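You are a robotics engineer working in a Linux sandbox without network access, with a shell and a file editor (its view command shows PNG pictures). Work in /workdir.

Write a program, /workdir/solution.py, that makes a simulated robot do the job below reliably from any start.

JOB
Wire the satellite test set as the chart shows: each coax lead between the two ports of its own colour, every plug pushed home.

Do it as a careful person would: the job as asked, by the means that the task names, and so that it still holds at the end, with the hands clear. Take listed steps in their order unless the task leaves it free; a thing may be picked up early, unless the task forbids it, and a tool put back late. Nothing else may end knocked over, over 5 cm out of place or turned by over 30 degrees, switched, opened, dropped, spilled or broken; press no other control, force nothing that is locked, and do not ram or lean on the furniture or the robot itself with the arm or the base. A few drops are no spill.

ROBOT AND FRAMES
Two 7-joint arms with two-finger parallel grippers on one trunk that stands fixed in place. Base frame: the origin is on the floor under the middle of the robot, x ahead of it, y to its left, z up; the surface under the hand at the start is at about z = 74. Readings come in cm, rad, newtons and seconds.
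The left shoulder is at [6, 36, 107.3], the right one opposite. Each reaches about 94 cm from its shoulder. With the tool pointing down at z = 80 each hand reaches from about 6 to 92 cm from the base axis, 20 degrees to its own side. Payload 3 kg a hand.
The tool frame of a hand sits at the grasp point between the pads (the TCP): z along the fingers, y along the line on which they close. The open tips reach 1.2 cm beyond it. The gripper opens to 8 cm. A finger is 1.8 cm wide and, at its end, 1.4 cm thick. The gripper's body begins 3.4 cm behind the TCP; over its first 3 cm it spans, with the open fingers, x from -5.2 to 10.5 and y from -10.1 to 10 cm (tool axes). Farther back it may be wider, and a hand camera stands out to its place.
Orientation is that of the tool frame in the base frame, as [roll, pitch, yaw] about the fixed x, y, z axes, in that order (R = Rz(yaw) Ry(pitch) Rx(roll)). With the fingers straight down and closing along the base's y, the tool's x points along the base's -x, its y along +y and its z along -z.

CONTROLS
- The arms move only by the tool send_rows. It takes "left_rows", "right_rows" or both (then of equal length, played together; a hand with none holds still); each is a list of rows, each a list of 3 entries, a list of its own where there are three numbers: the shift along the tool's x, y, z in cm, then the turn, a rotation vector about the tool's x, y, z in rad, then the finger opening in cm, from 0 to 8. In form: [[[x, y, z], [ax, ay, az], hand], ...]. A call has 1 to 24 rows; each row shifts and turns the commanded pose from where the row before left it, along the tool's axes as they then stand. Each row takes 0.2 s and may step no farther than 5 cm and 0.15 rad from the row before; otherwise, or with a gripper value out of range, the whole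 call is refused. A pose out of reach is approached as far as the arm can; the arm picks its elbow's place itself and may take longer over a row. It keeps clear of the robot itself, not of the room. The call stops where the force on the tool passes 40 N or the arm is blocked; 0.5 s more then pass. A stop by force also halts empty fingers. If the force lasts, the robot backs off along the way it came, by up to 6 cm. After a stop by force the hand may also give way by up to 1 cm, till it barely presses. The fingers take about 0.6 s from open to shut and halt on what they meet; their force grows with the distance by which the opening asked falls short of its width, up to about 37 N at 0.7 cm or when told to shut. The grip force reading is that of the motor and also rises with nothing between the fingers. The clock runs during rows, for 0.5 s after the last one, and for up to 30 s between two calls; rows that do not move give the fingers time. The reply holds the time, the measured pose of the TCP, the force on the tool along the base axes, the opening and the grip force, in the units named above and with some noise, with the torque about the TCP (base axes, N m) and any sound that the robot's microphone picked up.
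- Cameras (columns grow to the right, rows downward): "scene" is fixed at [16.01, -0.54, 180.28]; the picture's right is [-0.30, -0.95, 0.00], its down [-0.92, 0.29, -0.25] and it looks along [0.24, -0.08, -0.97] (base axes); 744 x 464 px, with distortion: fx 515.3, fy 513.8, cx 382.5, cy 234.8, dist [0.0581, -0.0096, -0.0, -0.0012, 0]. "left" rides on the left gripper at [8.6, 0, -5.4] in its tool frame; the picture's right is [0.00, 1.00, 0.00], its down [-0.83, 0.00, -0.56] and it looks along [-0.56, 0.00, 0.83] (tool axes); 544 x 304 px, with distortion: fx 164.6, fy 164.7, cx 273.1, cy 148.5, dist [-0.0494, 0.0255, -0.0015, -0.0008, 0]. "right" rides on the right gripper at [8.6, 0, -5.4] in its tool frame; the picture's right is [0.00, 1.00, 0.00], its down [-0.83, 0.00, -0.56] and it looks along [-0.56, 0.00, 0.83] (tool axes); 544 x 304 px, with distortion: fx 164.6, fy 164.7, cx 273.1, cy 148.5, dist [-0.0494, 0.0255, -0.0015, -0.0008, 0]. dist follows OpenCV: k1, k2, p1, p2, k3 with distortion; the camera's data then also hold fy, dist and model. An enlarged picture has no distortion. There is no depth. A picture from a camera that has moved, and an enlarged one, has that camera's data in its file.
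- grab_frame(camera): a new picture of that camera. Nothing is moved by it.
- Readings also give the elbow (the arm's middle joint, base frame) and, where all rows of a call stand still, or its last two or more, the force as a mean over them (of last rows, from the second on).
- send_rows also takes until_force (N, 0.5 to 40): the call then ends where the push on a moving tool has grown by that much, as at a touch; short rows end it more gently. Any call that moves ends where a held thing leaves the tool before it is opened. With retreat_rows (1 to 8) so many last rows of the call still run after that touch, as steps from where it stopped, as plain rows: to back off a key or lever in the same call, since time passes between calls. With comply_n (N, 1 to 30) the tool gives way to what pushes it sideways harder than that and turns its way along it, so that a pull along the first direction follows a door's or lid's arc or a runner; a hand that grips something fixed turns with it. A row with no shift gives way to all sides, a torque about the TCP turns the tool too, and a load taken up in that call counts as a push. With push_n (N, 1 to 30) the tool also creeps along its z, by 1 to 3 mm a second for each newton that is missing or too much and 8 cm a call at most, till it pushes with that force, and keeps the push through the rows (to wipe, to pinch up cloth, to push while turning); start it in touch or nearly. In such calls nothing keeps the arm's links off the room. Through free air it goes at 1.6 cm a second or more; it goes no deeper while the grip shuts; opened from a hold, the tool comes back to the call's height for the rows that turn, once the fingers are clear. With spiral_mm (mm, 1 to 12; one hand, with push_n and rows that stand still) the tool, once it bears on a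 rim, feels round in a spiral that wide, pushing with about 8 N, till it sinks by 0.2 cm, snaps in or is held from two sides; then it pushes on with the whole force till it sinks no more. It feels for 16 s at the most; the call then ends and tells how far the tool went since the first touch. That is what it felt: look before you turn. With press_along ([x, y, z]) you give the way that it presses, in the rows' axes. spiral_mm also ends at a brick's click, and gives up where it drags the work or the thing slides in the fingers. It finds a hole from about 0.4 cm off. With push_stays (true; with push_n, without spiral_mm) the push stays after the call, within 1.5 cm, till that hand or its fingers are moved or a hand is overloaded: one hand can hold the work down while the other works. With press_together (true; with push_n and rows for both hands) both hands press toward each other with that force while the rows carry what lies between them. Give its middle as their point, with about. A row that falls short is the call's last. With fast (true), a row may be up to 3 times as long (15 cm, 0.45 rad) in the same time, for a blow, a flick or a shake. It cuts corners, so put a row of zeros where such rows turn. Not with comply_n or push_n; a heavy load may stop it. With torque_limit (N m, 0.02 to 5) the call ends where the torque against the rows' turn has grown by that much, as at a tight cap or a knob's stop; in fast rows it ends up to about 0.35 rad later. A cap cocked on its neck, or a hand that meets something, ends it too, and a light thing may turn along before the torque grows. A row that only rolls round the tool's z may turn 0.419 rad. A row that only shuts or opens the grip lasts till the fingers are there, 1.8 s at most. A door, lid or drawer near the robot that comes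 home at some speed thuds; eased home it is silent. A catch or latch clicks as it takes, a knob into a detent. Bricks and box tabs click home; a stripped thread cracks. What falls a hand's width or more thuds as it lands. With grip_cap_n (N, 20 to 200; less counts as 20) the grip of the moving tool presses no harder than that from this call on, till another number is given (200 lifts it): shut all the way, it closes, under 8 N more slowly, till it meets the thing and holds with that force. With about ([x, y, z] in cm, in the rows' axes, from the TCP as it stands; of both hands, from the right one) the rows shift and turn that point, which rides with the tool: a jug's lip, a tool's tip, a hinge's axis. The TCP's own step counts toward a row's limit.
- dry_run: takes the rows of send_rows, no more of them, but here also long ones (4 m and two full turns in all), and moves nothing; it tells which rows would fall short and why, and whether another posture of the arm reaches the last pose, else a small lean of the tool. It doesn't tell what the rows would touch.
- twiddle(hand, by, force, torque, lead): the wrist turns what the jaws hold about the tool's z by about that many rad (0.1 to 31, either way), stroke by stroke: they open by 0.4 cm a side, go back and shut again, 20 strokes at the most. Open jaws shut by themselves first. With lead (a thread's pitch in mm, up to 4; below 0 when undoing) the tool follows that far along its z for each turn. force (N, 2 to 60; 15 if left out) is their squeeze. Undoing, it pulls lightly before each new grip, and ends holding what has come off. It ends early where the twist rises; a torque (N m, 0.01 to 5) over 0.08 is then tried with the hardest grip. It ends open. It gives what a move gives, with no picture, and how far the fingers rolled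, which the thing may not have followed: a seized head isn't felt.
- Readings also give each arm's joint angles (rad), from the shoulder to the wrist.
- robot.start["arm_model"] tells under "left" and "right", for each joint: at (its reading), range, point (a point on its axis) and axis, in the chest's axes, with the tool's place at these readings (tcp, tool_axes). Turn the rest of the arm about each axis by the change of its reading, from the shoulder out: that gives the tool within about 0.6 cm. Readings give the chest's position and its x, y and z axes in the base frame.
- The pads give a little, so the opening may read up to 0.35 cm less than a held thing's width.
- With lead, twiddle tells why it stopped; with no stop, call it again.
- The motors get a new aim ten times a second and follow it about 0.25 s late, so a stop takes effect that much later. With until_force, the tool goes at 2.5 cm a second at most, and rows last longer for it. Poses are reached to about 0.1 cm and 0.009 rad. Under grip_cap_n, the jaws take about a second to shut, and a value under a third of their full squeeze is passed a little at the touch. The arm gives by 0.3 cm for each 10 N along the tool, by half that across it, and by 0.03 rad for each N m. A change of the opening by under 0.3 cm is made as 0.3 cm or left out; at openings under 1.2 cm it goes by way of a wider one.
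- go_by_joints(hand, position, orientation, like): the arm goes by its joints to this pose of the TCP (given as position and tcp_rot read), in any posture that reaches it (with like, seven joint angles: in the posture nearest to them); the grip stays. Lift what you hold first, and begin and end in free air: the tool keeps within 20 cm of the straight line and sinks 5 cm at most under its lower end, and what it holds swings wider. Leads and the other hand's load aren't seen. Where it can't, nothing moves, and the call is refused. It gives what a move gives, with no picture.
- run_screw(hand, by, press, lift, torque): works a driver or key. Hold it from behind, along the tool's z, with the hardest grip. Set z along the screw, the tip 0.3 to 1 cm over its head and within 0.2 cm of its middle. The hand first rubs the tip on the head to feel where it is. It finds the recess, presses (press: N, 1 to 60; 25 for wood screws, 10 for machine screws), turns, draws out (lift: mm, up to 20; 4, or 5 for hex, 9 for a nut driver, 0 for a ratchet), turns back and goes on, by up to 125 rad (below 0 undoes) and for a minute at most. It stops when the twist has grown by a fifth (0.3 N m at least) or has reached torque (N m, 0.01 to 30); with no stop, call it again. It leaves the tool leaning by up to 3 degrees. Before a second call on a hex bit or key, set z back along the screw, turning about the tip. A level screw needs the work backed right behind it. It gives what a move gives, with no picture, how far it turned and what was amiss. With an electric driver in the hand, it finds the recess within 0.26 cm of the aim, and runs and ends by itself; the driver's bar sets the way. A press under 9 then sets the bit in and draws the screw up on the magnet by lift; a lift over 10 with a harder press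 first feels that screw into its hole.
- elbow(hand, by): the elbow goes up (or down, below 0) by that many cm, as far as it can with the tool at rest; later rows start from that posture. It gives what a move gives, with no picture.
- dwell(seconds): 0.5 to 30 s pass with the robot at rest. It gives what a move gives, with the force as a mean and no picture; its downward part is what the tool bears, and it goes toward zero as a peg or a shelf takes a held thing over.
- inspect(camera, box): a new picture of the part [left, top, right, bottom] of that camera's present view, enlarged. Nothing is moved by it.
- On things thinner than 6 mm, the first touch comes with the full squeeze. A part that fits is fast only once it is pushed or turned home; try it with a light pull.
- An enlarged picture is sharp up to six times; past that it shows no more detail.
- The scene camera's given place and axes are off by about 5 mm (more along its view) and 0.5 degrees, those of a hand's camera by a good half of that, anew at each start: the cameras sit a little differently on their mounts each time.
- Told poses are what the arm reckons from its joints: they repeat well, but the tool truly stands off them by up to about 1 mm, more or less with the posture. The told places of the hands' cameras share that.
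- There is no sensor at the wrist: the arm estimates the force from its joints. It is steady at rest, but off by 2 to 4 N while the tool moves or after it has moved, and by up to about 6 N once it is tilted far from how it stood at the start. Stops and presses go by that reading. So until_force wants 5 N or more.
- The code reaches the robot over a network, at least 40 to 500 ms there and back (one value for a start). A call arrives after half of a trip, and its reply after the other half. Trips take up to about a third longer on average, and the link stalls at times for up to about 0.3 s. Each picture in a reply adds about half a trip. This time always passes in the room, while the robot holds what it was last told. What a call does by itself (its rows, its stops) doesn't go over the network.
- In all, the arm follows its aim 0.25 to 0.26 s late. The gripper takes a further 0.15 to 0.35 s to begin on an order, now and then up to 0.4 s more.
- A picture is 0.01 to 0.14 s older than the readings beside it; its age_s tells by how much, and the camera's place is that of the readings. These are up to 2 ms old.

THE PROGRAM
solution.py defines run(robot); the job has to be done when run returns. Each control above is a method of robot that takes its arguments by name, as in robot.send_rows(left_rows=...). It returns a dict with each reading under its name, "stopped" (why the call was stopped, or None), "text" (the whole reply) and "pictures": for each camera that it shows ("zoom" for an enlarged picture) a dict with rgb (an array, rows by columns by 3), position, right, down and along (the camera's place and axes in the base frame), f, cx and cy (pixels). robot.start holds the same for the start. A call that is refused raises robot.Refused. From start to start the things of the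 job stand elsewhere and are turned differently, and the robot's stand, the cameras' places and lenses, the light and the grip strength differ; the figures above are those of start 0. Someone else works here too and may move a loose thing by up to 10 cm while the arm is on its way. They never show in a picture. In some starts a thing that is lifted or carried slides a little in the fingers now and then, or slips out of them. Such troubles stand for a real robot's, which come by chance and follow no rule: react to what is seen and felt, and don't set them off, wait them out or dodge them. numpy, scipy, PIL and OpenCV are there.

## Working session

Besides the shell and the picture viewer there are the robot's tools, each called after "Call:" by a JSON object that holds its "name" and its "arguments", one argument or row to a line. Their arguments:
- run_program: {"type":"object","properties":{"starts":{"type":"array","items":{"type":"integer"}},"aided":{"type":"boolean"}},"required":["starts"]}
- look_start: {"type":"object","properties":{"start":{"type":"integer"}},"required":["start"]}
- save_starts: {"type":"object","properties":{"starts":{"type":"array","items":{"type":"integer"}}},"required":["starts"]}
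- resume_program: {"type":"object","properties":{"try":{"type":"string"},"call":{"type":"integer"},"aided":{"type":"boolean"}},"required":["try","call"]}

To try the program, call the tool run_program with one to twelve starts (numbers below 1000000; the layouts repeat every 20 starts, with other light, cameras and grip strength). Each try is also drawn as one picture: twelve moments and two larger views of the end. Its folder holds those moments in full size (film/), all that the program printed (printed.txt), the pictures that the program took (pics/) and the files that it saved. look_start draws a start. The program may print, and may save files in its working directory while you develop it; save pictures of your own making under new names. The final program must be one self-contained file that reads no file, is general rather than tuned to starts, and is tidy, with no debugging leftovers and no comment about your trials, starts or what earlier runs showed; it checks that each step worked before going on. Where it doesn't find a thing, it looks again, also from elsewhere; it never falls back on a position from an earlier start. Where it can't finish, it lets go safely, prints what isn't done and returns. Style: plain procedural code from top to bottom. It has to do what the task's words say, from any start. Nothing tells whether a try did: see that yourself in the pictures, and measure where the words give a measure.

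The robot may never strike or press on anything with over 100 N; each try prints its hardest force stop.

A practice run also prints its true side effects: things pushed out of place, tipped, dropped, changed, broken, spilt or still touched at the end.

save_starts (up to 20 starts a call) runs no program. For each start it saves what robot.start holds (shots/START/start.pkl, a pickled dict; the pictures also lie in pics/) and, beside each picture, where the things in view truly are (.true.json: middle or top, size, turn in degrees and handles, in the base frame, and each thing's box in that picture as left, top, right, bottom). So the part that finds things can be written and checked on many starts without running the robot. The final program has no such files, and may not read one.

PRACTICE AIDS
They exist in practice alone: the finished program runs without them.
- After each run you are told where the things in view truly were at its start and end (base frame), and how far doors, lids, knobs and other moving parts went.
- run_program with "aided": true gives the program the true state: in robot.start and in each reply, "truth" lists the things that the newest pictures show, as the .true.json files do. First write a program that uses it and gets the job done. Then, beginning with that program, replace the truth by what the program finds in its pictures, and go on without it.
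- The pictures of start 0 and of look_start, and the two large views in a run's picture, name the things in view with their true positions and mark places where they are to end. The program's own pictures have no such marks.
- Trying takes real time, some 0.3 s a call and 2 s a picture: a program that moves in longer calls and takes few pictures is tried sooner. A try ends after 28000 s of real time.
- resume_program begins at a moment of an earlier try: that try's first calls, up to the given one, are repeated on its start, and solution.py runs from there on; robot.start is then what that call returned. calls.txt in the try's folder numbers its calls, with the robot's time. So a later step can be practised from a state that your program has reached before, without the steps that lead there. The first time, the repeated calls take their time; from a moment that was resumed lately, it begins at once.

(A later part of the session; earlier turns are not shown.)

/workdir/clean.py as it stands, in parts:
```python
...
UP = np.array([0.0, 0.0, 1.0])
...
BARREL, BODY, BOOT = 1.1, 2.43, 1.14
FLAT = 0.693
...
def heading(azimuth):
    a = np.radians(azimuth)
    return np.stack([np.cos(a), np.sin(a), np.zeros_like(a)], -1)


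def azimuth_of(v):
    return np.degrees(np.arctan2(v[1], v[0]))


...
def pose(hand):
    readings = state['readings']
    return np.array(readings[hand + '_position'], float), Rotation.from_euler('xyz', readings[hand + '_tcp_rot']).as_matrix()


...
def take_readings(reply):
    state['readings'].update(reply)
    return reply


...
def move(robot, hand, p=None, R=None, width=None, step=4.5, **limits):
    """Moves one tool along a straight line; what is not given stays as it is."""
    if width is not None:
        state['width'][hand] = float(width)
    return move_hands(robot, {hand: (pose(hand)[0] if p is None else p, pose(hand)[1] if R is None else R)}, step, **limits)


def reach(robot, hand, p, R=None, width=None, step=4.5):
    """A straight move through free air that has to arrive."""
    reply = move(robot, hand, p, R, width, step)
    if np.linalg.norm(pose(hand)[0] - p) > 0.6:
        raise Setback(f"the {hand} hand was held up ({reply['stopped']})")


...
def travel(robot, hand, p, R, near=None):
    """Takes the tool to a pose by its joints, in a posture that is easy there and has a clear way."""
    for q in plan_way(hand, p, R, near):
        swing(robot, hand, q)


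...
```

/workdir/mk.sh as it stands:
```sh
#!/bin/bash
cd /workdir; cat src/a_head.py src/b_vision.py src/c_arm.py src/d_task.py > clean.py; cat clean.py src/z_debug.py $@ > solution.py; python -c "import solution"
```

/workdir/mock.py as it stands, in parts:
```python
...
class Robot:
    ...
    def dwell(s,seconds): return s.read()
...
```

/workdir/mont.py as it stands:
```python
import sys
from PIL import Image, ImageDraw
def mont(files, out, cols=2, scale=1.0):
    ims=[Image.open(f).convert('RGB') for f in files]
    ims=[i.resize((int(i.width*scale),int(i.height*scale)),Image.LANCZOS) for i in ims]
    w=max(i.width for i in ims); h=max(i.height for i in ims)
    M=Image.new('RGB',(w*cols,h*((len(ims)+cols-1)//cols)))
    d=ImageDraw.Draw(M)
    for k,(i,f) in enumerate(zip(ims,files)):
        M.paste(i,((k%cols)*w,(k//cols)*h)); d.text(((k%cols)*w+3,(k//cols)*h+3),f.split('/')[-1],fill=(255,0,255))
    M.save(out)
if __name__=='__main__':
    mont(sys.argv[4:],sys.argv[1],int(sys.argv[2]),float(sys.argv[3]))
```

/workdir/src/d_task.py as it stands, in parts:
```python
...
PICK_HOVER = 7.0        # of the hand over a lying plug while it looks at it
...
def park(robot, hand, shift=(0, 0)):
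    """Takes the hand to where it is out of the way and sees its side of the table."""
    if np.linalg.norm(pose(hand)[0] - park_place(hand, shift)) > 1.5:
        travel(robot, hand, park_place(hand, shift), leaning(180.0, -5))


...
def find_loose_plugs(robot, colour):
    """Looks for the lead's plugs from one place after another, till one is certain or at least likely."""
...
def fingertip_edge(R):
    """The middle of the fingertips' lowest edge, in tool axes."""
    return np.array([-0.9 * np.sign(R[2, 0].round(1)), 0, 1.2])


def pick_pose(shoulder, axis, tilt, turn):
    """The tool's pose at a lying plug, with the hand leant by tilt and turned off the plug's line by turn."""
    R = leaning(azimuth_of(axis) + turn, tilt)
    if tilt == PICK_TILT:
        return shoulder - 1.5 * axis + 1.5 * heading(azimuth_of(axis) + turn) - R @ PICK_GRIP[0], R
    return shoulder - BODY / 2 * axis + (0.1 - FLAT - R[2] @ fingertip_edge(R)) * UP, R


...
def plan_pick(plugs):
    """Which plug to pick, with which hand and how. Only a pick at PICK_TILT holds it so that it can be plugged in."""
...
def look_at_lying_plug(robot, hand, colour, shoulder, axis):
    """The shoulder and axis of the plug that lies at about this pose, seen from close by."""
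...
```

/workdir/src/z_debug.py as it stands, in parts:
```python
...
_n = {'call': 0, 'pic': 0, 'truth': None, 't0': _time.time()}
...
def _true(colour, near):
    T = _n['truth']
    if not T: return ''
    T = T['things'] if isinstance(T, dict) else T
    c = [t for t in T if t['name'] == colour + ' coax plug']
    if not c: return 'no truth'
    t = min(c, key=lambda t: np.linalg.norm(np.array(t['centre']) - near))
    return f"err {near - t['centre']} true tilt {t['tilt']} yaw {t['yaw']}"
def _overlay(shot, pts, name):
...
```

Call:
{"name": "run_program", "arguments": {
  "starts": [50,47,41,43],
  "aided": true
}}

```text
start 50: the program ran to its end; ended at 372 s after 222 calls; force stops 0; side effects: none; picture: runs/023_start50/film.png
truly, at the start (base frame, cm): black coax lead middle [69.0, 28.0, 74.3]; black coax plug middle [66.4, 17.2, 74.7], turned -1.0 degrees; black coax plug middle [71.2, 17.1, 74.7], turned -1.0 degrees; green coax lead middle [33.6, 40.9, 74.3]; green coax plug middle [36.0, 30.0, 74.7], turned 25.0 degrees; green coax plug middle [40.4, 32.0, 74.7], turned 25.0 degrees; red coax lead middle [55.0, 35.3, 74.3]; red coax plug middle [48.3, 26.4, 74.7], turned -24.0 degrees; red coax plug middle [52.7, 24.4, 74.7], turned -24.0 degrees; yellow coax lead middle [51.8, -36.9, 74.4]; yellow coax plug middle [55.5, -26.5, 74.7], turned -29.0 degrees; yellow coax plug middle [57.9, -27.9, 74.7], turned -23.0 degrees; white coax lead middle [45.4, -38.7, 74.4]; white coax plug middle [41.0, -28.4, 74.7], turned 11.0 degrees; white coax plug middle [45.9, -27.5, 74.7], turned 9.0 degrees; wiring chart middle [75.8, -9.2, 87.3], turned -99.0 degrees
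truly, at the end (base frame, cm): black coax lead middle [69.0, 28.0, 74.3]; black coax plug middle [66.4, 17.2, 74.7], turned -1.0 degrees; black coax plug middle [71.2, 17.1, 74.7], turned -1.0 degrees; green coax lead middle [33.6, 40.9, 74.3]; green coax plug middle [36.0, 30.0, 74.7], turned 25.0 degrees; green coax plug middle [40.4, 32.0, 74.7], turned 25.0 degrees; red coax lead middle [46.6, 2.7, 82.7]; red coax plug middle [54.7, -2.1, 79.1], turned -43.0 degrees; red coax plug middle [48.2, 11.3, 81.5], turned 125.0 degrees; yellow coax lead middle [46.2, -0.4, 81.5]; yellow coax plug middle [44.5, 11.3, 81.5], turned -68.0 degrees; yellow coax plug middle [54.7, -9.3, 79.1], turned 171.0 degrees; white coax lead middle [57.2, -34.5, 76.1]; white coax plug middle [47.4, -29.7, 75.0], turned -110.0 degrees; white coax plug middle [48.7, -28.2, 74.7], turned -124.0 degrees
[19 25s] SETBACK yellow the fingers came down on something
[52 83s] SETBACK yellow the plug in the right hand could not be pushed home
[72 129s] SETBACK yellow the plug in the left hand could not be pushed home
[140 251s] SETBACK red the plug in the left hand could not be pushed home
[158 284s] SETBACK red the plug in the right hand could not be pushed home
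[196 337s] SETBACK red its port is hidden
[221 372s] home 4 real 971 Fri Dec 25 15:34:52 2026

start 47: the program ran to its end; ended at 301 s after 167 calls; force stops 0; side effects: none; picture: runs/023_start47/film.png
truly, at the start (base frame, cm): black coax lead middle [67.0, 35.1, 74.3]; black coax plug middle [62.5, 24.9, 74.7], turned -11.0 degrees; black coax plug middle [67.2, 23.9, 74.7], turned -11.0 degrees; green coax lead middle [42.7, 34.0, 74.3]; green coax plug middle [36.9, 24.1, 74.7], turned -26.0 degrees; green coax plug middle [41.0, 23.4, 74.7], turned -18.0 degrees; red coax lead middle [49.6, 29.8, 74.3]; red coax plug middle [47.9, 18.8, 74.7], turned 3.0 degrees; red coax plug middle [52.7, 19.1, 74.7], turned 5.0 degrees; yellow coax lead middle [57.0, -43.7, 74.3]; yellow coax plug middle [61.0, -33.4, 74.7], turned -34.0 degrees; yellow coax plug middle [65.0, -36.0, 74.7], turned -34.0 degrees; white coax lead middle [37.0, -42.4, 74.3]; white coax plug middle [38.9, -31.5, 74.7], turned -22.0 degrees; white coax plug middle [43.4, -33.3, 74.7], turned -22.0 degrees; wiring chart middle [79.6, -6.4, 87.3], turned -96.0 degrees
truly, at the end (base frame, cm): black coax lead middle [67.0, 35.1, 74.3]; black coax plug middle [62.5, 24.9, 74.7], turned -11.0 degrees; black coax plug middle [67.2, 23.9, 74.7], turned -11.0 degrees; green coax lead middle [42.7, 34.0, 74.3]; green coax plug middle [36.9, 24.1, 74.7], turned -26.0 degrees; green coax plug middle [41.0, 23.4, 74.7], turned -18.0 degrees; red coax lead middle [51.7, -2.2, 82.2]; red coax plug middle [59.7, -7.0, 79.1], turned -56.0 degrees; red coax plug middle [53.2, 6.3, 81.5], turned 95.0 degrees; yellow coax lead middle [51.6, -5.3, 81.6]; yellow coax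 plug middle [49.5, 6.3, 81.5], turned -46.0 degrees; yellow coax plug middle [59.7, -14.3, 79.1], turned 174.0 degrees; white coax lead middle [37.0, -42.4, 74.3]; white coax plug middle [38.9, -31.5, 74.7], turned -22.0 degrees; white coax plug middle [43.4, -33.3, 74.7], turned -22.0 degrees
[27 50s] SETBACK yellow the plug in the right hand could not be pushed home
[45 85s] SETBACK yellow the plug in the left hand could not be pushed home
[106 199s] SETBACK red the plug in the left hand could not be pushed home
[124 236s] SETBACK red the plug in the right hand could not be pushed home
[166 300s] home 4 real 787 Fri Dec 25 15:31:48 2026

start 41: the program ran to its end; ended at 627 s after 321 calls; force stops 0; side effects: sat red lead b is still touched; sat red lead is still touched; picture: runs/023_start41/film.png
truly, at the start (base frame, cm): black coax lead middle [60.9, 48.7, 74.3]; black coax plug middle [61.0, 37.6, 74.7], turned 13.0 degrees; black coax plug middle [65.6, 38.6, 74.7], turned 13.0 degrees; green coax lead middle [37.8, 49.1, 74.3]; green coax plug middle [38.0, 38.0, 74.7], turned 13.0 degrees; green coax plug middle [42.7, 39.1, 74.7], turned 13.0 degrees; red coax lead middle [51.0, 50.6, 74.3]; red coax plug middle [48.4, 39.7, 74.7], turned -1.0 degrees; red coax plug middle [53.2, 39.6, 74.7], turned -1.0 degrees; yellow coax lead middle [64.9, -25.9, 74.3]; yellow coax plug middle [57.6, -17.4, 74.7], turned 28.0 degrees; yellow coax plug middle [61.9, -15.1, 74.7], turned 28.0 degrees; white coax lead middle [40.5, -24.7, 74.3]; white coax plug middle [42.6, -13.8, 74.7], turned -23.0 degrees; white coax plug middle [47.0, -15.7, 74.7], turned -23.0 degrees; wiring chart middle [84.3, 0.1, 87.3], turned -87.0 degrees
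truly, at the end (base frame, cm): black coax lead middle [60.9, 48.7, 74.3]; black coax plug middle [61.0, 37.6, 74.7], turned 13.0 degrees; black coax plug middle [65.6, 38.6, 74.7], turned 13.0 degrees; green coax lead middle [37.8, 49.1, 74.3]; green coax plug middle [38.0, 38.0, 74.7], turned 13.0 degrees; green coax plug middle [42.7, 39.1, 74.7], turned 13.0 degrees; red coax lead middle [47.6, -23.2, 75.0]; red coax plug middle [50.0, -28.2, 74.7], turned 126.0 degrees; red coax plug middle [50.0, -26.1, 74.7], turned -68.0 degrees; yellow coax lead middle [51.3, 9.5, 82.1]; yellow coax plug middle [49.6, 21.3, 81.5], turned -45.0 degrees; yellow coax plug middle [59.7, 0.7, 79.1], turned 170.0 degrees; white coax lead middle [40.5, -24.7, 74.3]; white coax plug middle [42.6, -13.8, 74.7], turned -24.0 degrees; white coax plug middle [47.0, -15.7, 74.7], turned -24.0 degrees; wiring chart middle [84.3, 0.1, 87.3], turned -87.0 degrees
[28 51s] SETBACK yellow the plug in the right hand could not be pushed home
[46 85s] SETBACK yellow the plug in the left hand could not be pushed home
[107 202s] SETBACK red the plug in the left hand could not be pushed home
[125 235s] SETBACK red the plug in the right hand could not be pushed home
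[148 276s] SETBACK red its port is hidden
[153 282s] SETBACK red its port is hidden
[157 285s]     WIDTH right 1.37 -> 1.3 in go_by_joints right
[158 288s] SETBACK red its port is hidden
[186 336s] SETBACK red the fingers came down on something
[203 360s] SETBACK red the fingers came down on something
[236 438s] SETBACK red the hanging plug was not seen
[253 491s] SETBACK red the hanging plug was not seen
[270 545s] SETBACK red the hanging plug was not seen
[297 597s] SETBACK red the fingers came down on something
[319 627s] SETBACK red the fingers came down on something
[319 627s] END the fingers came down on something
[319 627s] home 2 real 1708 Fri Dec 25 15:47:09 2026

start 43: the program ran to its end; ended at 361 s after 166 calls; force stops 0; side effects: sat yellow lead b is still touched; picture: runs/023_start43/film.png
truly, at the start (base frame, cm): black coax lead middle [69.3, 38.4, 74.3]; black coax plug middle [64.1, 28.5, 74.7], turned -15.0 degrees; black coax plug middle [68.8, 27.3, 74.7], turned -15.0 degrees; green coax lead middle [38.6, 35.1, 74.3]; green coax plug middle [38.9, 24.0, 74.7], turned 14.0 degrees; green coax plug middle [43.6, 25.2, 74.7], turned 14.0 degrees; red coax lead middle [51.9, 40.1, 74.3]; red coax plug middle [53.6, 29.1, 74.7], turned 21.0 degrees; red coax plug middle [58.0, 30.8, 74.7], turned 21.0 degrees; yellow coax lead middle [71.0, -35.6, 74.3]; yellow coax plug middle [67.9, -24.9, 74.7], turned 4.0 degrees; yellow coax plug middle [72.7, -24.6, 74.7], turned 4.0 degrees; white coax lead middle [53.3, -37.9, 74.3]; white coax plug middle [52.9, -26.8, 74.7], turned -10.0 degrees; white coax plug middle [57.6, -27.6, 74.7], turned -10.0 degrees
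truly, at the end (base frame, cm): black coax lead middle [69.3, 38.4, 74.3]; black coax plug middle [64.1, 28.5, 74.7], turned -15.0 degrees; black coax plug middle [68.8, 27.3, 74.7], turned -15.0 degrees; green coax lead middle [38.6, 35.1, 74.3]; green coax plug middle [38.9, 24.0, 74.7], turned 14.0 degrees; green coax plug middle [43.6, 25.2, 74.7], turned 14.0 degrees; red coax lead middle [51.9, 40.1, 74.3]; red coax plug middle [53.6, 29.1, 74.7], turned 21.0 degrees; red coax plug middle [58.0, 30.8, 74.7], turned 21.0 degrees; yellow coax lead middle [57.9, 31.9, 119.7]; yellow coax plug middle [58.5, 30.1, 101.9], turned -115.0 degrees; yellow coax plug middle [55.3, 32.9, 130.4], turned -83.0 degrees; white coax lead middle [53.3, -37.9, 74.3]; white coax plug middle [52.9, -26.8, 74.7], turned -10.0 degrees; white coax plug middle [57.6, -27.6, 74.7], turned -10.0 degrees
[28 57s] SETBACK yellow the plug in the right hand could not be pushed home
[67 152s] SETBACK yellow the hanging plug did not come to rest
[104 248s] SETBACK yellow the hanging plug did not come to rest
[135 306s] SETBACK yellow the hanging plug did not come to rest
[166 361s] SETBACK yellow the hanging plug did not come to rest
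[166 361s] END the hanging plug did not come to rest
[166 361s] home 0 real 783 Fri Dec 25 15:31:45 2026
```

```bash
cd /workdir && f(){ sed 's/true tilt/tt/; s/ shoulder-aim.*//; s/ side .* behind/ beh/; s/ y .* q / q /' | cut -c1-150; }; for s in 50 47; do echo == $s; grep -v " hang \| port \|seated\|offset" runs/023_start$s/log.txt | f; done
```

```text
== 50
[4 2s] board [46.72 -0.24 -0.07] chart [66.2  -8.57 -7.93]
[9 8s] found yellow [([58.1, -26.9, 74.7], 68, 0.65), ([55.8, -25.5, 74.7], 62, 0.62)]
[9 8s] plan pick right [ 55.81 -25.54  74.69] -50.0 0 2.0 [1.95 9.  ]
[11 14s] lying [ 56.18 -25.37  74.69] 61
[13 16s]     send_rows right stopped in row 6far along as the tool got heard None F [2.7, 1.3, -0.8]
[16 21s] slid [ 54.43 -24.4   74.69] [ 56.18 -25.37  74.69]
[17 21s] lying [ 55.95 -25.26  74.69] 60
[19 23s]     send_rows right stopped in row 4far along as the tool got heard None F [1.1, -0.4, 0.2]
[19 25s] SETBACK yellow the fingers came down on something
[26 31s] found yellow [([58.1, -26.8, 74.7], 68, 0.64), ([55.6, -25.4, 74.7], 60, 0.56)]
[26 31s] plan pick right [ 58.11 -26.85  74.69] -50.0 0 2.0 [9.  2.2]
[28 38s] lying [ 58.45 -26.71  74.69] 67
[30 40s]     send_rows right stopped in row 6far along as the tool got heard None F [2.2, 0.8, -0.6]
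[33 46s] slid [ 60.3  -27.49  74.69] [ 58.45 -26.71  74.69]
[34 46s] lying [ 58.93 -26.87  74.69] 65
[38 51s] picked yellow [('right', 1.32)]
[38 51s] REFUSED go_by_joints it found no way there; nothing moved
[49 76s] tri [ 48.6  -30.91 100.65] tilt 2.5 az -111 err [-0.   -0.01  0.05] tt 3 yaw -145.0
[52 83s] SETBACK yellow the plug in the right hand could not be pushed home
[69 121s] tri [ 45.89  29.82 101.8 ] tilt 46.0 az 139 err [ 0.09  0.12 -0.1 ] tt 46 yaw -179.0
[72 129s] SETBACK yellow the plug in the left hand could not be pushed home
[87 158s] tri [ 44.12 -29.29 100.53] tilt 39.8 az -40 err [ 0.02 -0.19  0.03] tt 42 yaw -86.0
[88 158s]     TIGHT send_rows left link 11 20.2 gap 19.4 room 0.01 [ 1.27  0.47 -0.26  1.83  2.85  0.55 -3.24]
[89 160s]     TIGHT send_rows left link 11 20.2 gap 19.5 room 0.02 [ 1.27  0.47 -0.26  1.83  2.84  0.55 -3.24]
[91 165s] grip left angle 42.5 beh 2.08 beside 0.36 q 0.46 tilt 2.4 az -73 err [-0.01  0.12  0.04] tt 3 yaw -68.0
[92 165s] grip right angle 45.8 beh 2.12 beside 0.67 q 0.64 tilt 1.1 az -82 err [-0.04 -0.12 -0.08] tt 1 yaw -179.0
[95 170s] grip right angle 45.9 beh 2.12 beside 0.69 q 0.56 tilt 0.1 az -18 err [ 0.   -0.07 -0.03] tt 0 yaw 170.0
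[97 176s] push right HOME lean 240.0
[104 184s] grip left angle 43.4 beh 2.07 beside 0.41 q 0.46 tilt 0.9 az 149 err [-0.07  0.21  0.04] tt 0 yaw -68.0
[106 191s] push left HOME lean 110.0
[113 199s] found red [([52.0, 23.3, 74.7], -117, 0.57), ([47.8, 25.2, 74.7], -114, 0.54)]
[113 199s] plan pick left [51.96 23.28 74.69] -50.0 0 2.8 [3.93 9.  ]
[115 208s] lying [52.17 23.39 74.69] -114
[119 214s] picked red [('left', 1.29)]
[137 244s] tri [ 47.73  29.5  100.01] tilt 1.3 az 144 err [ 0.03  0.1  -0.19] tt 2 yaw -12.0
[140 251s] SETBACK red the plug in the left hand could not be pushed home
[155 277s] tri [ 43.39 -29.92 101.99] tilt 48.3 az -83 err [-0.21 -0.02  0.09] tt 50 yaw 116.0
[158 284s] SETBACK red the plug in the right hand could not be pushed home
[160 285s]     send_rows right NoneNone heard thud F [4.4, 1.6, -1.7]
[189 325s] tri [ 47.4   31.14 101.09] tilt 47.3 az 112 err [0.4  0.74 0.09] tt 46 yaw -11.0
[193 333s] grip left angle 41.6 beh 2.12 beside 0.52 q 0.60 tilt 3.4 az -74 err [-0.03  0.23  0.02] tt 3 yaw 123.0
[194 333s] grip right angle 45.9 beh 1.90 beside -0.03 q 0.62 tilt 0.8 az -97 err [-0.03  0.03 -0.07] tt 4 yaw -43.0
[198 340s] grip left angle 42.1 beh 2.09 beside 0.52 q 0.63 tilt 2.9 az -77 err [-0.09  0.13  0.01] tt 3 yaw 122.0
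[199 340s] grip right angle 48.7 beh 1.96 beside -0.00 q 0.63 tilt 3.4 az -129 err [-0.01 -0.01 -0.05] tt 4 yaw -43.0
[202 344s] grip right angle 48.4 beh 1.94 beside -0.01 q 0.62 tilt 0.2 az -16 err [ 0.04  0.03 -0.13] tt 0 yaw -43.0
[204 349s] push right HOME lean 225.0
[211 358s] grip left angle 43.4 beh 2.11 beside 0.54 q 0.61 tilt 1.1 az 114 err [-0.01  0.18  0.02] tt 0 yaw 123.0
[213 364s] push left HOME lean 110.0
[221 372s] home 4 real 971 Fri Dec 25 15:34:52 2026
== 47
[4 3s] board [51.77 -4.86 -0.31] chart [70.44 -6.26 -4.59]
[8 7s] found yellow [([61.7, -32.2, 74.7], 56, 0.62), ([65.7, -34.9, 74.7], 56, 0.61)]
[8 7s] plan pick right [ 65.69 -34.86  74.69] -50.0 0 2.8 [9.   4.09]
[10 14s] lying [ 65.77 -35.14  74.69] 56
[14 20s] picked yellow [('right', 1.3)]
[24 42s] tri [ 53.55 -35.2  100.33] tilt 3.0 az -93 err [ 0.05  0.1  -0.07] tt 3 yaw -137.0
[27 50s] SETBACK yellow the plug in the right hand could not be pushed home
[42 78s] tri [ 50.92  25.12 102.18] tilt 47.1 az 150 err [-0.08  0.02  0.08] tt 47 yaw -171.0
[45 85s] SETBACK yellow the plug in the left hand could not be pushed home
[51 94s] REFUSED go_by_joints it found no way there; nothing moved
[61 114s] tri [ 48.35 -34.14 101.14] tilt 48.3 az -20 err [ 0.15 -0.04 -0.06] tt 48 yaw -67.0
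[62 114s]     TIGHT send_rows left link 11 21.1 gap 15.2 room 0.01 [ 2.02  1.4  -1.39  1.57  2.85  0.53 -2.29]
[63 118s]     TIGHT send_rows left link 11 21.1 gap 15.2 room 0.01 [ 2.02  1.4  -1.39  1.57  2.85  0.53 -2.28]
[65 123s] grip left angle 43.6 beh 1.98 beside 0.52 q 0.48 tilt 1.9 az -51 err [ 0.05  0.1  -0.1 ] tt 1 yaw -46.0
[66 123s] grip right angle 45.4 beh 2.05 beside 0.66 q 0.64 tilt 0.8 az -172 err [-0.   -0.12  0.06] tt 0 yaw 178.0
[69 127s] grip right angle 45.2 beh 2.03 beside 0.68 q 0.60 tilt 0.8 az -2 err [-0.   -0.03  0.03] tt 1 yaw 173.0
[71 132s] push right HOME lean 240.0
[78 142s] grip left angle 44.0 beh 2.00 beside 0.62 q 0.47 tilt 0.5 az 123 err [ 0.1   0.02 -0.12] tt 1 yaw -46.0
[80 148s] push left HOME lean 110.0
[87 156s] found red [([47.9, 17.7, 74.7], -87, 0.64), ([52.7, 17.9, 74.7], -86, 0.63)]
[87 156s] plan pick left [52.72 17.94 74.69] -50.0 0 2.8 [4.07 9.  ]
[89 164s] lying [52.77 17.82 74.69] -86
[93 169s] picked red [('left', 1.31)]
[103 192s] tri [ 53.87  25.65 100.38] tilt 4.6 az 89 err [0.07 0.05 0.08] tt 3 yaw -5.0
[106 199s] SETBACK red the plug in the left hand could not be pushed home
[121 228s] tri [ 49.06 -34.5  101.55] tilt 43.4 az -98 err [ 0.16 -0.3  -0.05] tt 48 yaw 93.0
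[124 236s] SETBACK red the plug in the right hand could not be pushed home
[139 262s] tri [ 51.15  25.6  101.41] tilt 40.1 az 101 err [0.05 0.1  0.01] tt 46 yaw -27.0
[143 268s] grip left angle 40.3 beh 1.91 beside 0.40 q 0.57 tilt 4.6 az -60 err [ 0.01  0.09 -0.12] tt 4 yaw 95.0
[144 268s] grip right angle 37.3 beh 2.02 beside 0.52 q 0.66 tilt 7.6 az 55 err [-0.03 -0.07 -0.  ] tt 8 yaw -54.0
[147 272s] grip right angle 37.9 beh 2.07 beside 0.48 q 0.68 tilt 0.6 az -125 err [-0.09 -0.11 -0.01] tt 1 yaw -55.0
[149 278s] push right HOME lean 225.0
[156 288s] grip left angle 41.2 beh 1.93 beside 0.44 q 0.62 tilt 0.9 az 101 err [ 0.13  0.07 -0.05] tt 0 yaw 95.0
[157 288s]     TIGHT send_rows left link 0 -0.2 gap 27.7 room 0.43 [-0.5   0.81  1.12  2.22  1.6  -0.14 -2.56]
[158 293s] push left HOME lean 110.0
[160 295s]     TIGHT send_rows left link 0 0.7 gap 27.0 room 0.48 [-0.5   0.72  1.12  2.26  1.53 -0.09 -2.45]
[166 300s] home 4 real 787 Fri Dec 25 15:31:48 2026
```

```bash
cd /workdir && f(){ sed 's/true tilt/tt/; s/ shoulder-aim.*//; s/ side .* behind/ beh/; s/ y .* q / q /' | cut -c1-150; }; awk -F'[[ ]' '$2>=125 && $2<=240' runs/023_start41/log.txt | grep -v "seated" | f; echo; awk -F'[[ ]' '$2>=28 && $2<=67' runs/023_start43/log.txt | f;  awk -F'[[ ]' '$2>=158 && $2<=196' runs/023_start50/log.txt | f
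```

```text
[125 235s] SETBACK red the plug in the right hand could not be pushed home
[127 237s]     send_rows right NoneNone heard thud F [-0.2, -0.9, 0.0]
[131 243s] REFUSED go_by_joints it found no way there; nothing moved
[137 258s] hang red [ 51.01  39.79 101.24] off [-0.75 -0.08  1.03] tilt 40.8 az 112 q 0.64 err [ 0.01 -0.01 -0.06] tt 46 yaw -20.0
[139 261s] hang red [ 51.04  39.89 101.22] off [ 0.03  0.1  -0.02] tilt 44.4 az 108 q 0.58 err [ 0.04  0.09 -0.08] tt 46 yaw -20.0
[141 263s] hang red [ 51.05  39.88 101.21] off [ 0.01 -0.01 -0.01] tilt 44.8 az 106 q 0.65 err [ 0.05  0.08 -0.09] tt 46 yaw -20.0
[141 263s] tri [ 51.05  39.91 101.22] tilt 44.6 az 107 err [ 0.05  0.11 -0.08] tt 46 yaw -20.0
[145 272s] grip left angle 43.0 beh 1.92 beside 0.41 q 0.44 tilt 1.9 az -61 err [0.01 0.02 0.07] tt 2 yaw 107.0
[146 272s] grip right angle 43.5 beh 1.83 beside 0.73 q 0.58 tilt 1.7 az 42 err [-0.12  0.03 -0.02] tt 2 yaw -49.0
[148 276s] port [59.34  7.78 78.08] off [-0.17  0.08  0.38] q 0.14
[148 276s] SETBACK red its port is hidden
[150 279s] grip left angle 42.6 beh 1.90 beside 0.45 q 0.46 tilt 2.4 az -59 err [0.06 0.01 0.06] tt 2 yaw 107.0
[151 279s] grip right angle 43.1 beh 1.85 beside 0.76 q 0.58 tilt 1.9 az 35 err [-0.01  0.04 -0.06] tt 2 yaw -49.0
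[153 282s] port [60.75  8.28 77.97] off [1.24 0.58 0.27] q 0.07
[153 282s] SETBACK red its port is hidden
[155 285s] grip left angle 43.2 beh 1.90 beside 0.42 q 0.45 tilt 2.1 az -65 err [0.06 0.08 0.04] tt 3 yaw 108.0
[156 285s] grip right angle 44.5 beh 1.81 beside 0.78 q 0.60 tilt 0.3 az 60 err [-0.03  0.02  0.01] tt 1 yaw -56.0
[157 285s]     WIDTH right 1.37 -> 1.3 in go_by_joints right
[158 288s] port [59.35  7.71 78.06] off [-0.17  0.01  0.36] q 0.14
[158 288s] SETBACK red its port is hidden
[166 301s]     TIGHT send_rows right link 11 17.9 gap 50.0 room 0.08 [ 1.8  -0.61 -1.93  2.95 -0.1  -0.41 -0.99]
[167 306s]     TIGHT send_rows right link 11 11.4 gap 50.5 room -0.01 [ 2.02 -0.87 -2.16  2.87  0.06 -0.58 -1.29]
[168 309s]     TIGHT send_rows right link 11 11.4 gap 50.5 room -0.01 [ 2.02 -0.87 -2.16  2.87  0.06 -0.58 -1.29]
[169 310s]     TIGHT send_rows right link 11 14.3 gap 49.9 room 0.06 [ 1.92 -0.77 -2.04  2.92  0.07 -0.51 -1.23]
[170 312s]     TIGHT send_rows right link 11 27.9 gap 46.5 room -0.00 [ 0.81 -0.62 -0.76  3.03  0.73  0.06 -1.47]
[176 317s] found red [([47.1, -27.4, 74.7], -169, 0.54), ([48.4, -25.7, 74.7], -149, 0.51)]
[176 317s] plan pick right [ 47.1  -27.38  74.69] -50.0 0 2.0 [0.67 9.  ]
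[178 325s] lying [ 47.06 -27.31  74.69] -169
[180 327s]     send_rows right stopped in row 6far along as the tool got heard None F [0.9, 2.1, 1.8]
[183 333s] slid [ 47.44 -29.27  74.69] [ 47.06 -27.31  74.69]
[184 333s] lying [ 47.24 -27.94  74.69] -168
[186 335s]     send_rows right stopped in row 4far along as the tool got heard None F [1.6, 0.9, 4.3]
[186 336s] SETBACK red the fingers came down on something
[193 342s] found red [([47.6, -27.8, 74.7], -167, 0.56), ([48.7, -25.8, 74.7], -143, 0.36)]
[193 342s] plan pick right [ 47.59 -27.76  74.69] -50.0 0 2.0 [0.87 9.  ]
[195 350s] lying [ 47.55 -27.7   74.69] -167
[197 351s]     send_rows right stopped in row 6far along as the tool got heard None F [-1.3, 2.6, 2.4]
[200 357s] slid [ 48.02 -29.65  74.69] [ 47.55 -27.7   74.69]
[201 357s] lying [ 47.62 -27.9   74.69] -162
[203 359s]     send_rows right stopped in row 3far along as the tool got heard None F [2.0, 1.9, 1.5]
[203 360s] SETBACK red the fingers came down on something
[210 366s] found red [([47.7, -27.9, 74.7], -156, 0.48), ([48.6, -25.5, 74.7], -147, 0.46)]
[210 366s] plan pick right [ 48.58 -25.52  74.69] -50.0 0 2.0 [9.   1.14]
[212 378s] lying [ 48.53 -25.51  74.69] -147
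[214 379s]     send_rows right stopped in row 6far along as the tool got heard None F [0.8, 0.4, 6.1]
[217 385s] slid [ 47.45 -23.82  74.69] [ 48.53 -25.51  74.69]
[218 385s] lying [ 48.06 -25.11  74.69] -138
[220 387s]     send_rows right stopped in row 4far along as the tool got heard None F [0.1, 0.5, 4.6]
[222 391s] picked red [('right', 1.33)]
[228 406s] hang red [ 51.74 -24.16 104.73] off [ 0.07 -4.02  4.51] tilt 28.9 az 128 q 0.41 err [  0.54  -1.66 -23.87] tt 6 yaw 47.0
[230 413s] hang red [ 52.14 -27.04 105.79] off [ 0.47 -6.9   5.57] tilt 23.4 az 145 q 0.39 err [  0.94  -4.54 -22.81] tt 6 yaw 47.0
[233 424s] hang red [ 47.01 -28.74  98.58] off [-4.67 -8.6  -1.63] tilt 10.4 az 179 q 0.37 err [ -4.29  -6.24 -30.02] tt 6 yaw 47.0
[236 438s] hang red [ 57.34 -27.56 111.61] off [ 5.67 -7.42 11.4 ] tilt 19.2 az -125 q 0.41 err [  6.04  -5.06 -16.99] tt 7 yaw 46.0
[236 438s] SETBACK red the hanging plug was not seen

[28 57s] SETBACK yellow the plug in the right hand could not be pushed home
[39 82s] hang yellow [ 58.45  30.24 102.11] off [1.57 0.22 1.89] tilt 43.8 az -148 q 0.39 err [-0.05  0.14  0.21] tt 46 yaw -115.0
[41 90s] hang yellow [ 60.39  33.06 103.87] off [3.5  3.04 3.65] tilt 21.9 az 114 q 0.33 err [1.89 2.96 1.97] tt 46 yaw -115.0
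[44 102s] hang yellow [67.36 38.23 99.73] off [10.48  8.21 -0.48] tilt 15.4 az 171 q 0.29 err [ 8.86  8.13 -2.17] tt 46 yaw -115.0
[47 120s] hang yellow [ 61.01  32.86 102.11] off [4.13 2.84 1.89] tilt 35.3 az -152 q 0.55 err [2.51 2.76 0.21] tt 46 yaw -115.0
[49 130s] hang yellow [ 58.55  30.22 101.98] off [-2.46 -2.64 -0.13] tilt 44.1 az -147 q 0.59 err [0.05 0.12 0.08] tt 46 yaw -115.0
[51 132s] hang yellow [ 61.8   33.98 103.95] off [3.25 3.76 1.97] tilt 23.1 az -176 q 0.43 err [3.3  3.88 2.05] tt 46 yaw -115.0
[53 135s] hang yellow [ 59.83  31.74 102.06] off [1.28 1.52 0.09] tilt 32.2 az -158 q 0.62 err [1.33 1.64 0.16] tt 46 yaw -115.0
[55 137s] hang yellow [ 61.69  33.83 104.1 ] off [1.86 2.09 2.04] tilt 22.6 az -179 q 0.44 err [3.19 3.73 2.2 ] tt 46 yaw -115.0
[57 140s] hang yellow [ 59.51  31.4  102.02] off [-0.32 -0.34 -0.04] tilt 32.7 az -157 q 0.61 err [1.01 1.3  0.12] tt 46 yaw -115.0
[59 142s] hang yellow [ 61.91  34.07 104.18] off [2.4  2.67 2.16] tilt 22.1 az -179 q 0.45 err [3.41 3.97 2.28] tt 46 yaw -115.0
[61 145s] hang yellow [ 61.26  33.3  101.77] off [ 1.75  1.9  -0.25] tilt 25.8 az -163 q 0.61 err [ 2.76  3.2  -0.13] tt 46 yaw -115.0
[63 147s] hang yellow [ 60.05  32.1  103.8 ] off [-1.21 -1.2   2.02] tilt 16.5 az 180 q 0.36 err [1.55 2.   1.9 ] tt 46 yaw -115.0
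[65 150s] hang yellow [ 58.47  30.12 101.96] off [-2.79 -3.18  0.19] tilt 44.6 az -147 q 0.58 err [-0.03  0.02  0.06] tt 46 yaw -115.0
[67 152s] hang yellow [ 61.84  34.05 104.  ] off [3.38 3.93 2.03] tilt 22.3 az -179 q 0.43 err [3.34 3.95 2.1 ] tt 46 yaw -115.0
[67 152s] SETBACK yellow the hanging plug did not come to rest
[158 284s] SETBACK red the plug in the right hand could not be pushed home
[160 285s]     send_rows right NoneNone heard thud F [4.4, 1.6, -1.7]
[169 306s] hang red [ 46.93  30.33 100.79] off [0.17 0.57 0.57] tilt 42.2 az 125 q 0.63 err [-0.07 -0.07 -0.21] tt 46 yaw -11.0
[171 310s] hang red [ 47.49  30.89 101.18] off [0.56 0.56 0.39] tilt 50.4 az 105 q 0.59 err [0.49 0.49 0.18] tt 46 yaw -11.0
[173 312s] hang red [ 46.93  30.35 100.85] off [-0.55 -0.54 -0.33] tilt 45.3 az 119 q 0.66 err [-0.07 -0.05 -0.15] tt 46 yaw -11.0
[175 314s] hang red [ 47.27  30.5  101.09] off [-0.19 -0.69 -0.03] tilt 51.9 az 102 q 0.61 err [0.27 0.1  0.09] tt 46 yaw -11.0
[177 315s] hang red [ 46.97  30.44 100.85] off [-0.3  -0.06 -0.24] tilt 44.5 az 120 q 0.66 err [-0.03  0.04 -0.15] tt 46 yaw -11.0
[179 317s] hang red [ 47.22  30.44 101.13] off [-0.12 -0.49  0.11] tilt 52.1 az 101 q 0.6 err [0.22 0.04 0.13] tt 46 yaw -11.0
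[181 319s] hang red [ 46.98  30.5  100.79] off [-0.24  0.06 -0.34] tilt 44.8 az 120 q 0.65 err [-0.02  0.1  -0.21] tt 46 yaw -11.0
[183 320s] hang red [ 47.32  30.64 101.1 ] off [-0.11 -0.57  0.08] tilt 52.2 az 102 q 0.6 err [0.32 0.24 0.1 ] tt 46 yaw -11.0
[185 322s] hang red [ 46.95  30.37 100.83] off [-0.37 -0.27 -0.27] tilt 41.7 az 126 q 0.65 err [-0.05 -0.03 -0.17] tt 46 yaw -11.0
[187 324s] hang red [ 47.41  30.93 101.13] off [ 0.04 -0.1   0.09] tilt 49.6 az 106 q 0.6 err [0.41 0.53 0.13] tt 46 yaw -11.0
[189 325s] hang red [ 46.91  30.3  100.82] off [-0.5  -0.63 -0.31] tilt 45.4 az 118 q 0.66 err [-0.09 -0.1  -0.18] tt 46 yaw -11.0
[189 325s] tri [ 47.4   31.14 101.09] tilt 47.3 az 112 err [0.4  0.74 0.09] tt 46 yaw -11.0
[193 333s] grip left angle 41.6 beh 2.12 beside 0.52 q 0.60 tilt 3.4 az -74 err [-0.03  0.23  0.02] tt 3 yaw 123.0
[194 333s] grip right angle 45.9 beh 1.90 beside -0.03 q 0.62 tilt 0.8 az -97 err [-0.03  0.03 -0.07] tt 4 yaw -43.0
[196 337s] port [54.2  -1.66 77.89] off [-0.32  0.75  0.19] q -0.01
[196 337s] SETBACK red its port is hidden
```

```bash
cd /workdir && python mont.py v/m.png 3 1.0 runs/023_start41/o_148_port.png runs/023_start50/o_196_port.png runs/023_start41/o_228_hang.png runs/023_start43/o_039_hang.png runs/023_start43/o_049_hang.png runs/023_start43/o_051_hang.png runs/023_start41/film/08*.png runs/023_start41/film/09*.png runs/023_start41/film/11*.png
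```

```text
(no output)
```

View /workdir/v/m.png

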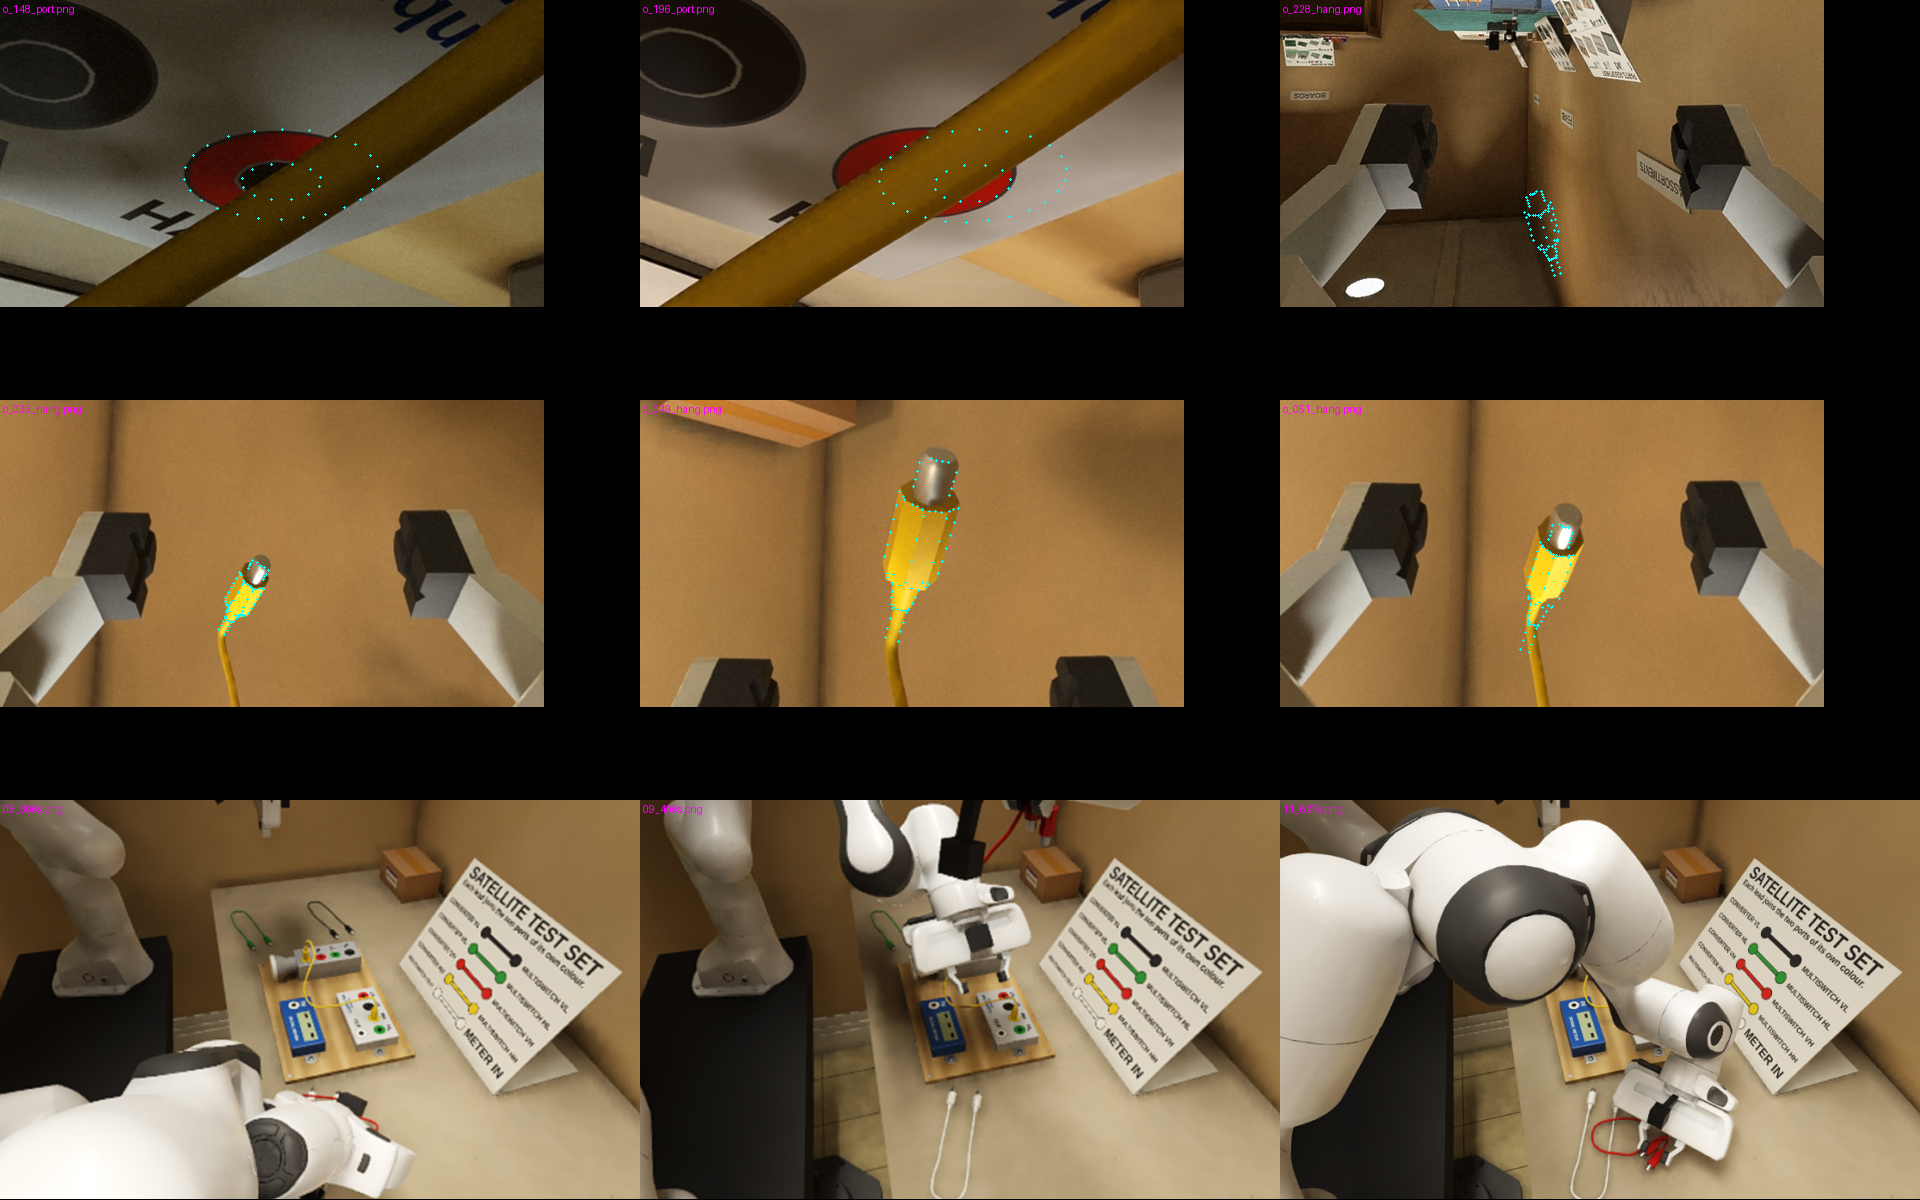

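```bash
cd /workdir && cat > /tmp/z_drag.py <<'F'

def _truth_of(robot, colour, near):
    robot.grab_frame(camera='scene'); take_readings(robot.dwell(seconds=0.5))
    T = _n['truth']; T = T['things'] if isinstance(T, dict) else T
    t = min([t for t in T if t['name'] == colour + ' coax plug'], key=lambda t: np.linalg.norm(np.array(t['centre']) - near))
    return np.array(t['centre']), t['yaw']
def work(robot, pairs):
    for colour, tests in (('red', [(-50, 0, 'side', 0), (-50, 0, 'back', 0), (0, 0, 'side', 0), (0, 0, 'back', 0)]), ('white', [(-50, 0, 'side', 1), (-50, 0, 'back', 1), (0, 0, 'side', 1), (0, 0, 'back', 1)])):
        plugs = find_loose_plugs(robot, colour)
        hand, shoulder, axis, tilt, turn, width, room, q = plan_pick(plugs)
        sides = np.outer([-1, 1], heading(azimuth_of(axis) + 90)); away = sides[room.argmax()]
        for tilt, turn, way, mode in tests:
            p, R = pick_pose(shoulder, axis, tilt, turn)
            travel(robot, hand, p + PICK_HOVER * UP, R)
            shoulder, axis = look_at_lying_plug(robot, hand, colour, shoulder, axis)
            d = away if way == 'side' else -axis
            p = shoulder - BODY / 2 * axis + FLAT * UP + (0.4 * away) - R @ fingertip_edge(R)
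            reach(robot, hand, p + 0.8 * UP, R, 0)
            r = move(robot, hand, p - 0.4 * UP, R, step=0.2, until_force=7); z = pose(hand)[0][2] - p[2]
            depth = 0.15 if mode == 0 else 0.35
            r1 = move(robot, hand, p - depth * UP, R, step=0.2)
            r2 = move(robot, hand, p - depth * UP + 1.0 * d, R, step=0.25)
            r3 = move(robot, hand, p - depth * UP + 2.0 * d, R, step=0.25)
            move(robot, hand, pose(hand)[0] + 1.5 * UP)
            move(robot, hand, pose(hand)[0] + (PICK_HOVER - 2.5) * UP, width=6)
            s2, a2 = look_at_lying_plug(robot, hand, colour, shoulder + d, axis)
            print(colour, tilt, way, 'z', round(z, 2), [x[hand + '_wrist_force'] for x in (r1, r2, r3)], 'moved', round((s2 - BODY / 2 * a2 - shoulder + BODY / 2 * axis) @ d, 2), 'turned', round(azimuth_of(a2) - azimuth_of(axis)))
            shoulder, axis = s2, a2
        park(robot, hand)
F
./mk.sh /tmp/z_drag.py
```

```text
(no output)
```

Call:
{"name": "run_program", "arguments": {
  "starts": [52],
  "aided": true
}}

```text
start 52: the program ran to its end; ended at 150 s after 94 calls; force stops 3, the hardest at 40 N; side effects: none; picture: runs/024_start52/film.png
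truly, at the start (base frame, cm): black coax lead middle [68.8, 42.6, 74.3]; black coax plug middle [62.0, 33.9, 74.7], turned -26.0 degrees; black coax plug middle [66.3, 31.8, 74.7], turned -26.0 degrees; green coax lead middle [42.1, 42.7, 74.3]; green coax plug middle [39.1, 32.0, 74.7], turned -3.0 degrees; green coax plug middle [43.9, 31.7, 74.7], turned -3.0 degrees; red coax lead middle [50.6, 39.1, 74.3]; red coax plug middle [48.8, 28.1, 74.7], turned 3.0 degrees; red coax plug middle [53.5, 28.4, 74.7], turned 3.0 degrees; yellow coax lead middle [55.7, -30.5, 74.3]; yellow coax plug middle [54.3, -19.5, 74.7], turned -6.0 degrees; yellow coax plug middle [59.1, -20.0, 74.7], turned -6.0 degrees; white coax lead middle [42.6, -33.9, 74.3]; white coax plug middle [39.6, -23.2, 74.7], turned 3.0 degrees; white coax plug middle [44.4, -22.9, 74.7], turned 3.0 degrees; wiring chart middle [81.8, 6.0, 87.3], turned -89.0 degrees
truly, at the end (base frame, cm): black coax lead middle [68.8, 42.6, 74.3]; black coax plug middle [62.0, 33.9, 74.7], turned -26.0 degrees; black coax plug middle [66.3, 31.8, 74.7], turned -26.0 degrees; green coax lead middle [42.1, 42.7, 74.3]; green coax plug middle [39.1, 32.0, 74.7], turned -3.0 degrees; green coax plug middle [43.9, 31.7, 74.7], turned -3.0 degrees; red coax lead middle [50.6, 39.3, 74.3]; red coax plug middle [48.8, 28.1, 74.7], turned 3.0 degrees; red coax plug middle [54.0, 28.7, 74.7], turned 5.0 degrees; yellow coax lead middle [55.7, -30.5, 74.3]; yellow coax plug middle [54.3, -19.5, 74.7], turned -6.0 degrees; yellow coax plug middle [59.1, -20.0, 74.7], turned -6.0 degrees; white coax lead middle [42.7, -34.1, 74.3]; white coax plug middle [39.6, -23.2, 74.7], turned 3.0 degrees; white coax plug middle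 [44.9, -23.3, 74.7], turned 2.0 degrees
red -50 side z 0.0 [[0.1, 1.2, 5.2], [2.6, -2.8, 8.0], [2.7, -3.3, 9.8]] moved 0.27 turned 1
red -50 back z 0.01 [[0.1, 0.1, 3.9], [1.1, -7.3, 10.4], [1.7, 1.8, 0.4]] moved 0.19 turned 0
red 0 side z -0.01 [[0.4, 0.4, 2.1], [0.8, -0.3, 5.9], [1.5, -2.3, 10.2]] moved 0.24 turned 2
red 0 back z 0.0 [[-1.9, 3.2, 6.8], [-1.0, -0.5, -0.8], [-0.3, -1.9, 5.0]] moved 0.24 turned -1
white -50 side z 0.01 [[-0.6, -2.2, 13.4], [2.6, -2.6, 23.5], [11.3, -2.5, 29.2]] moved 0.2 turned -1
white -50 back z -0.01 [[1.9, -0.4, 8.3], [0.7, 18.4, 22.9], [2.9, 0.8, 4.0]] moved 0.23 turned 0
white 0 side z 0.01 [[-1.2, 1.5, 13.5], [-2.5, 2.7, 18.7], [2.4, 2.3, 27.7]] moved 0.28 turned -1
white 0 back z 0.01 [[0.4, 1.1, 10.1], [-2.0, 13.4, 18.3], [1.7, -3.3, 8.5]] moved 0.23 turned 0
[94 150s] home 0 real 235 Fri Dec 25 15:54:59 2026
```

Call:
{"name": "save_starts", "arguments": {
  "starts": [41,42,43,44,45,46,47,48,49,50,51,52]
}}

```text
shots/41: start.pkl, pics/000_scene.true.json, pics/000_right.true.json, pics/000_left.true.json
shots/42: start.pkl, pics/000_scene.true.json, pics/000_right.true.json, pics/000_left.true.json
shots/43: start.pkl, pics/000_scene.true.json, pics/000_right.true.json, pics/000_left.true.json
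shots/44: start.pkl, pics/000_scene.true.json, pics/000_right.true.json, pics/000_left.true.json
shots/45: start.pkl, pics/000_scene.true.json, pics/000_right.true.json, pics/000_left.true.json
shots/46: start.pkl, pics/000_scene.true.json, pics/000_right.true.json, pics/000_left.true.json
shots/47: start.pkl, pics/000_scene.true.json, pics/000_right.true.json, pics/000_left.true.json
shots/48: start.pkl, pics/000_scene.true.json, pics/000_right.true.json, pics/000_left.true.json
shots/49: start.pkl, pics/000_scene.true.json, pics/000_right.true.json, pics/000_left.true.json
shots/50: start.pkl, pics/000_scene.true.json, pics/000_right.true.json, pics/000_left.true.json
shots/51: start.pkl, pics/000_scene.true.json, pics/000_right.true.json, pics/000_left.true.json
shots/52: start.pkl, pics/000_scene.true.json, pics/000_right.true.json, pics/000_left.true.json
```

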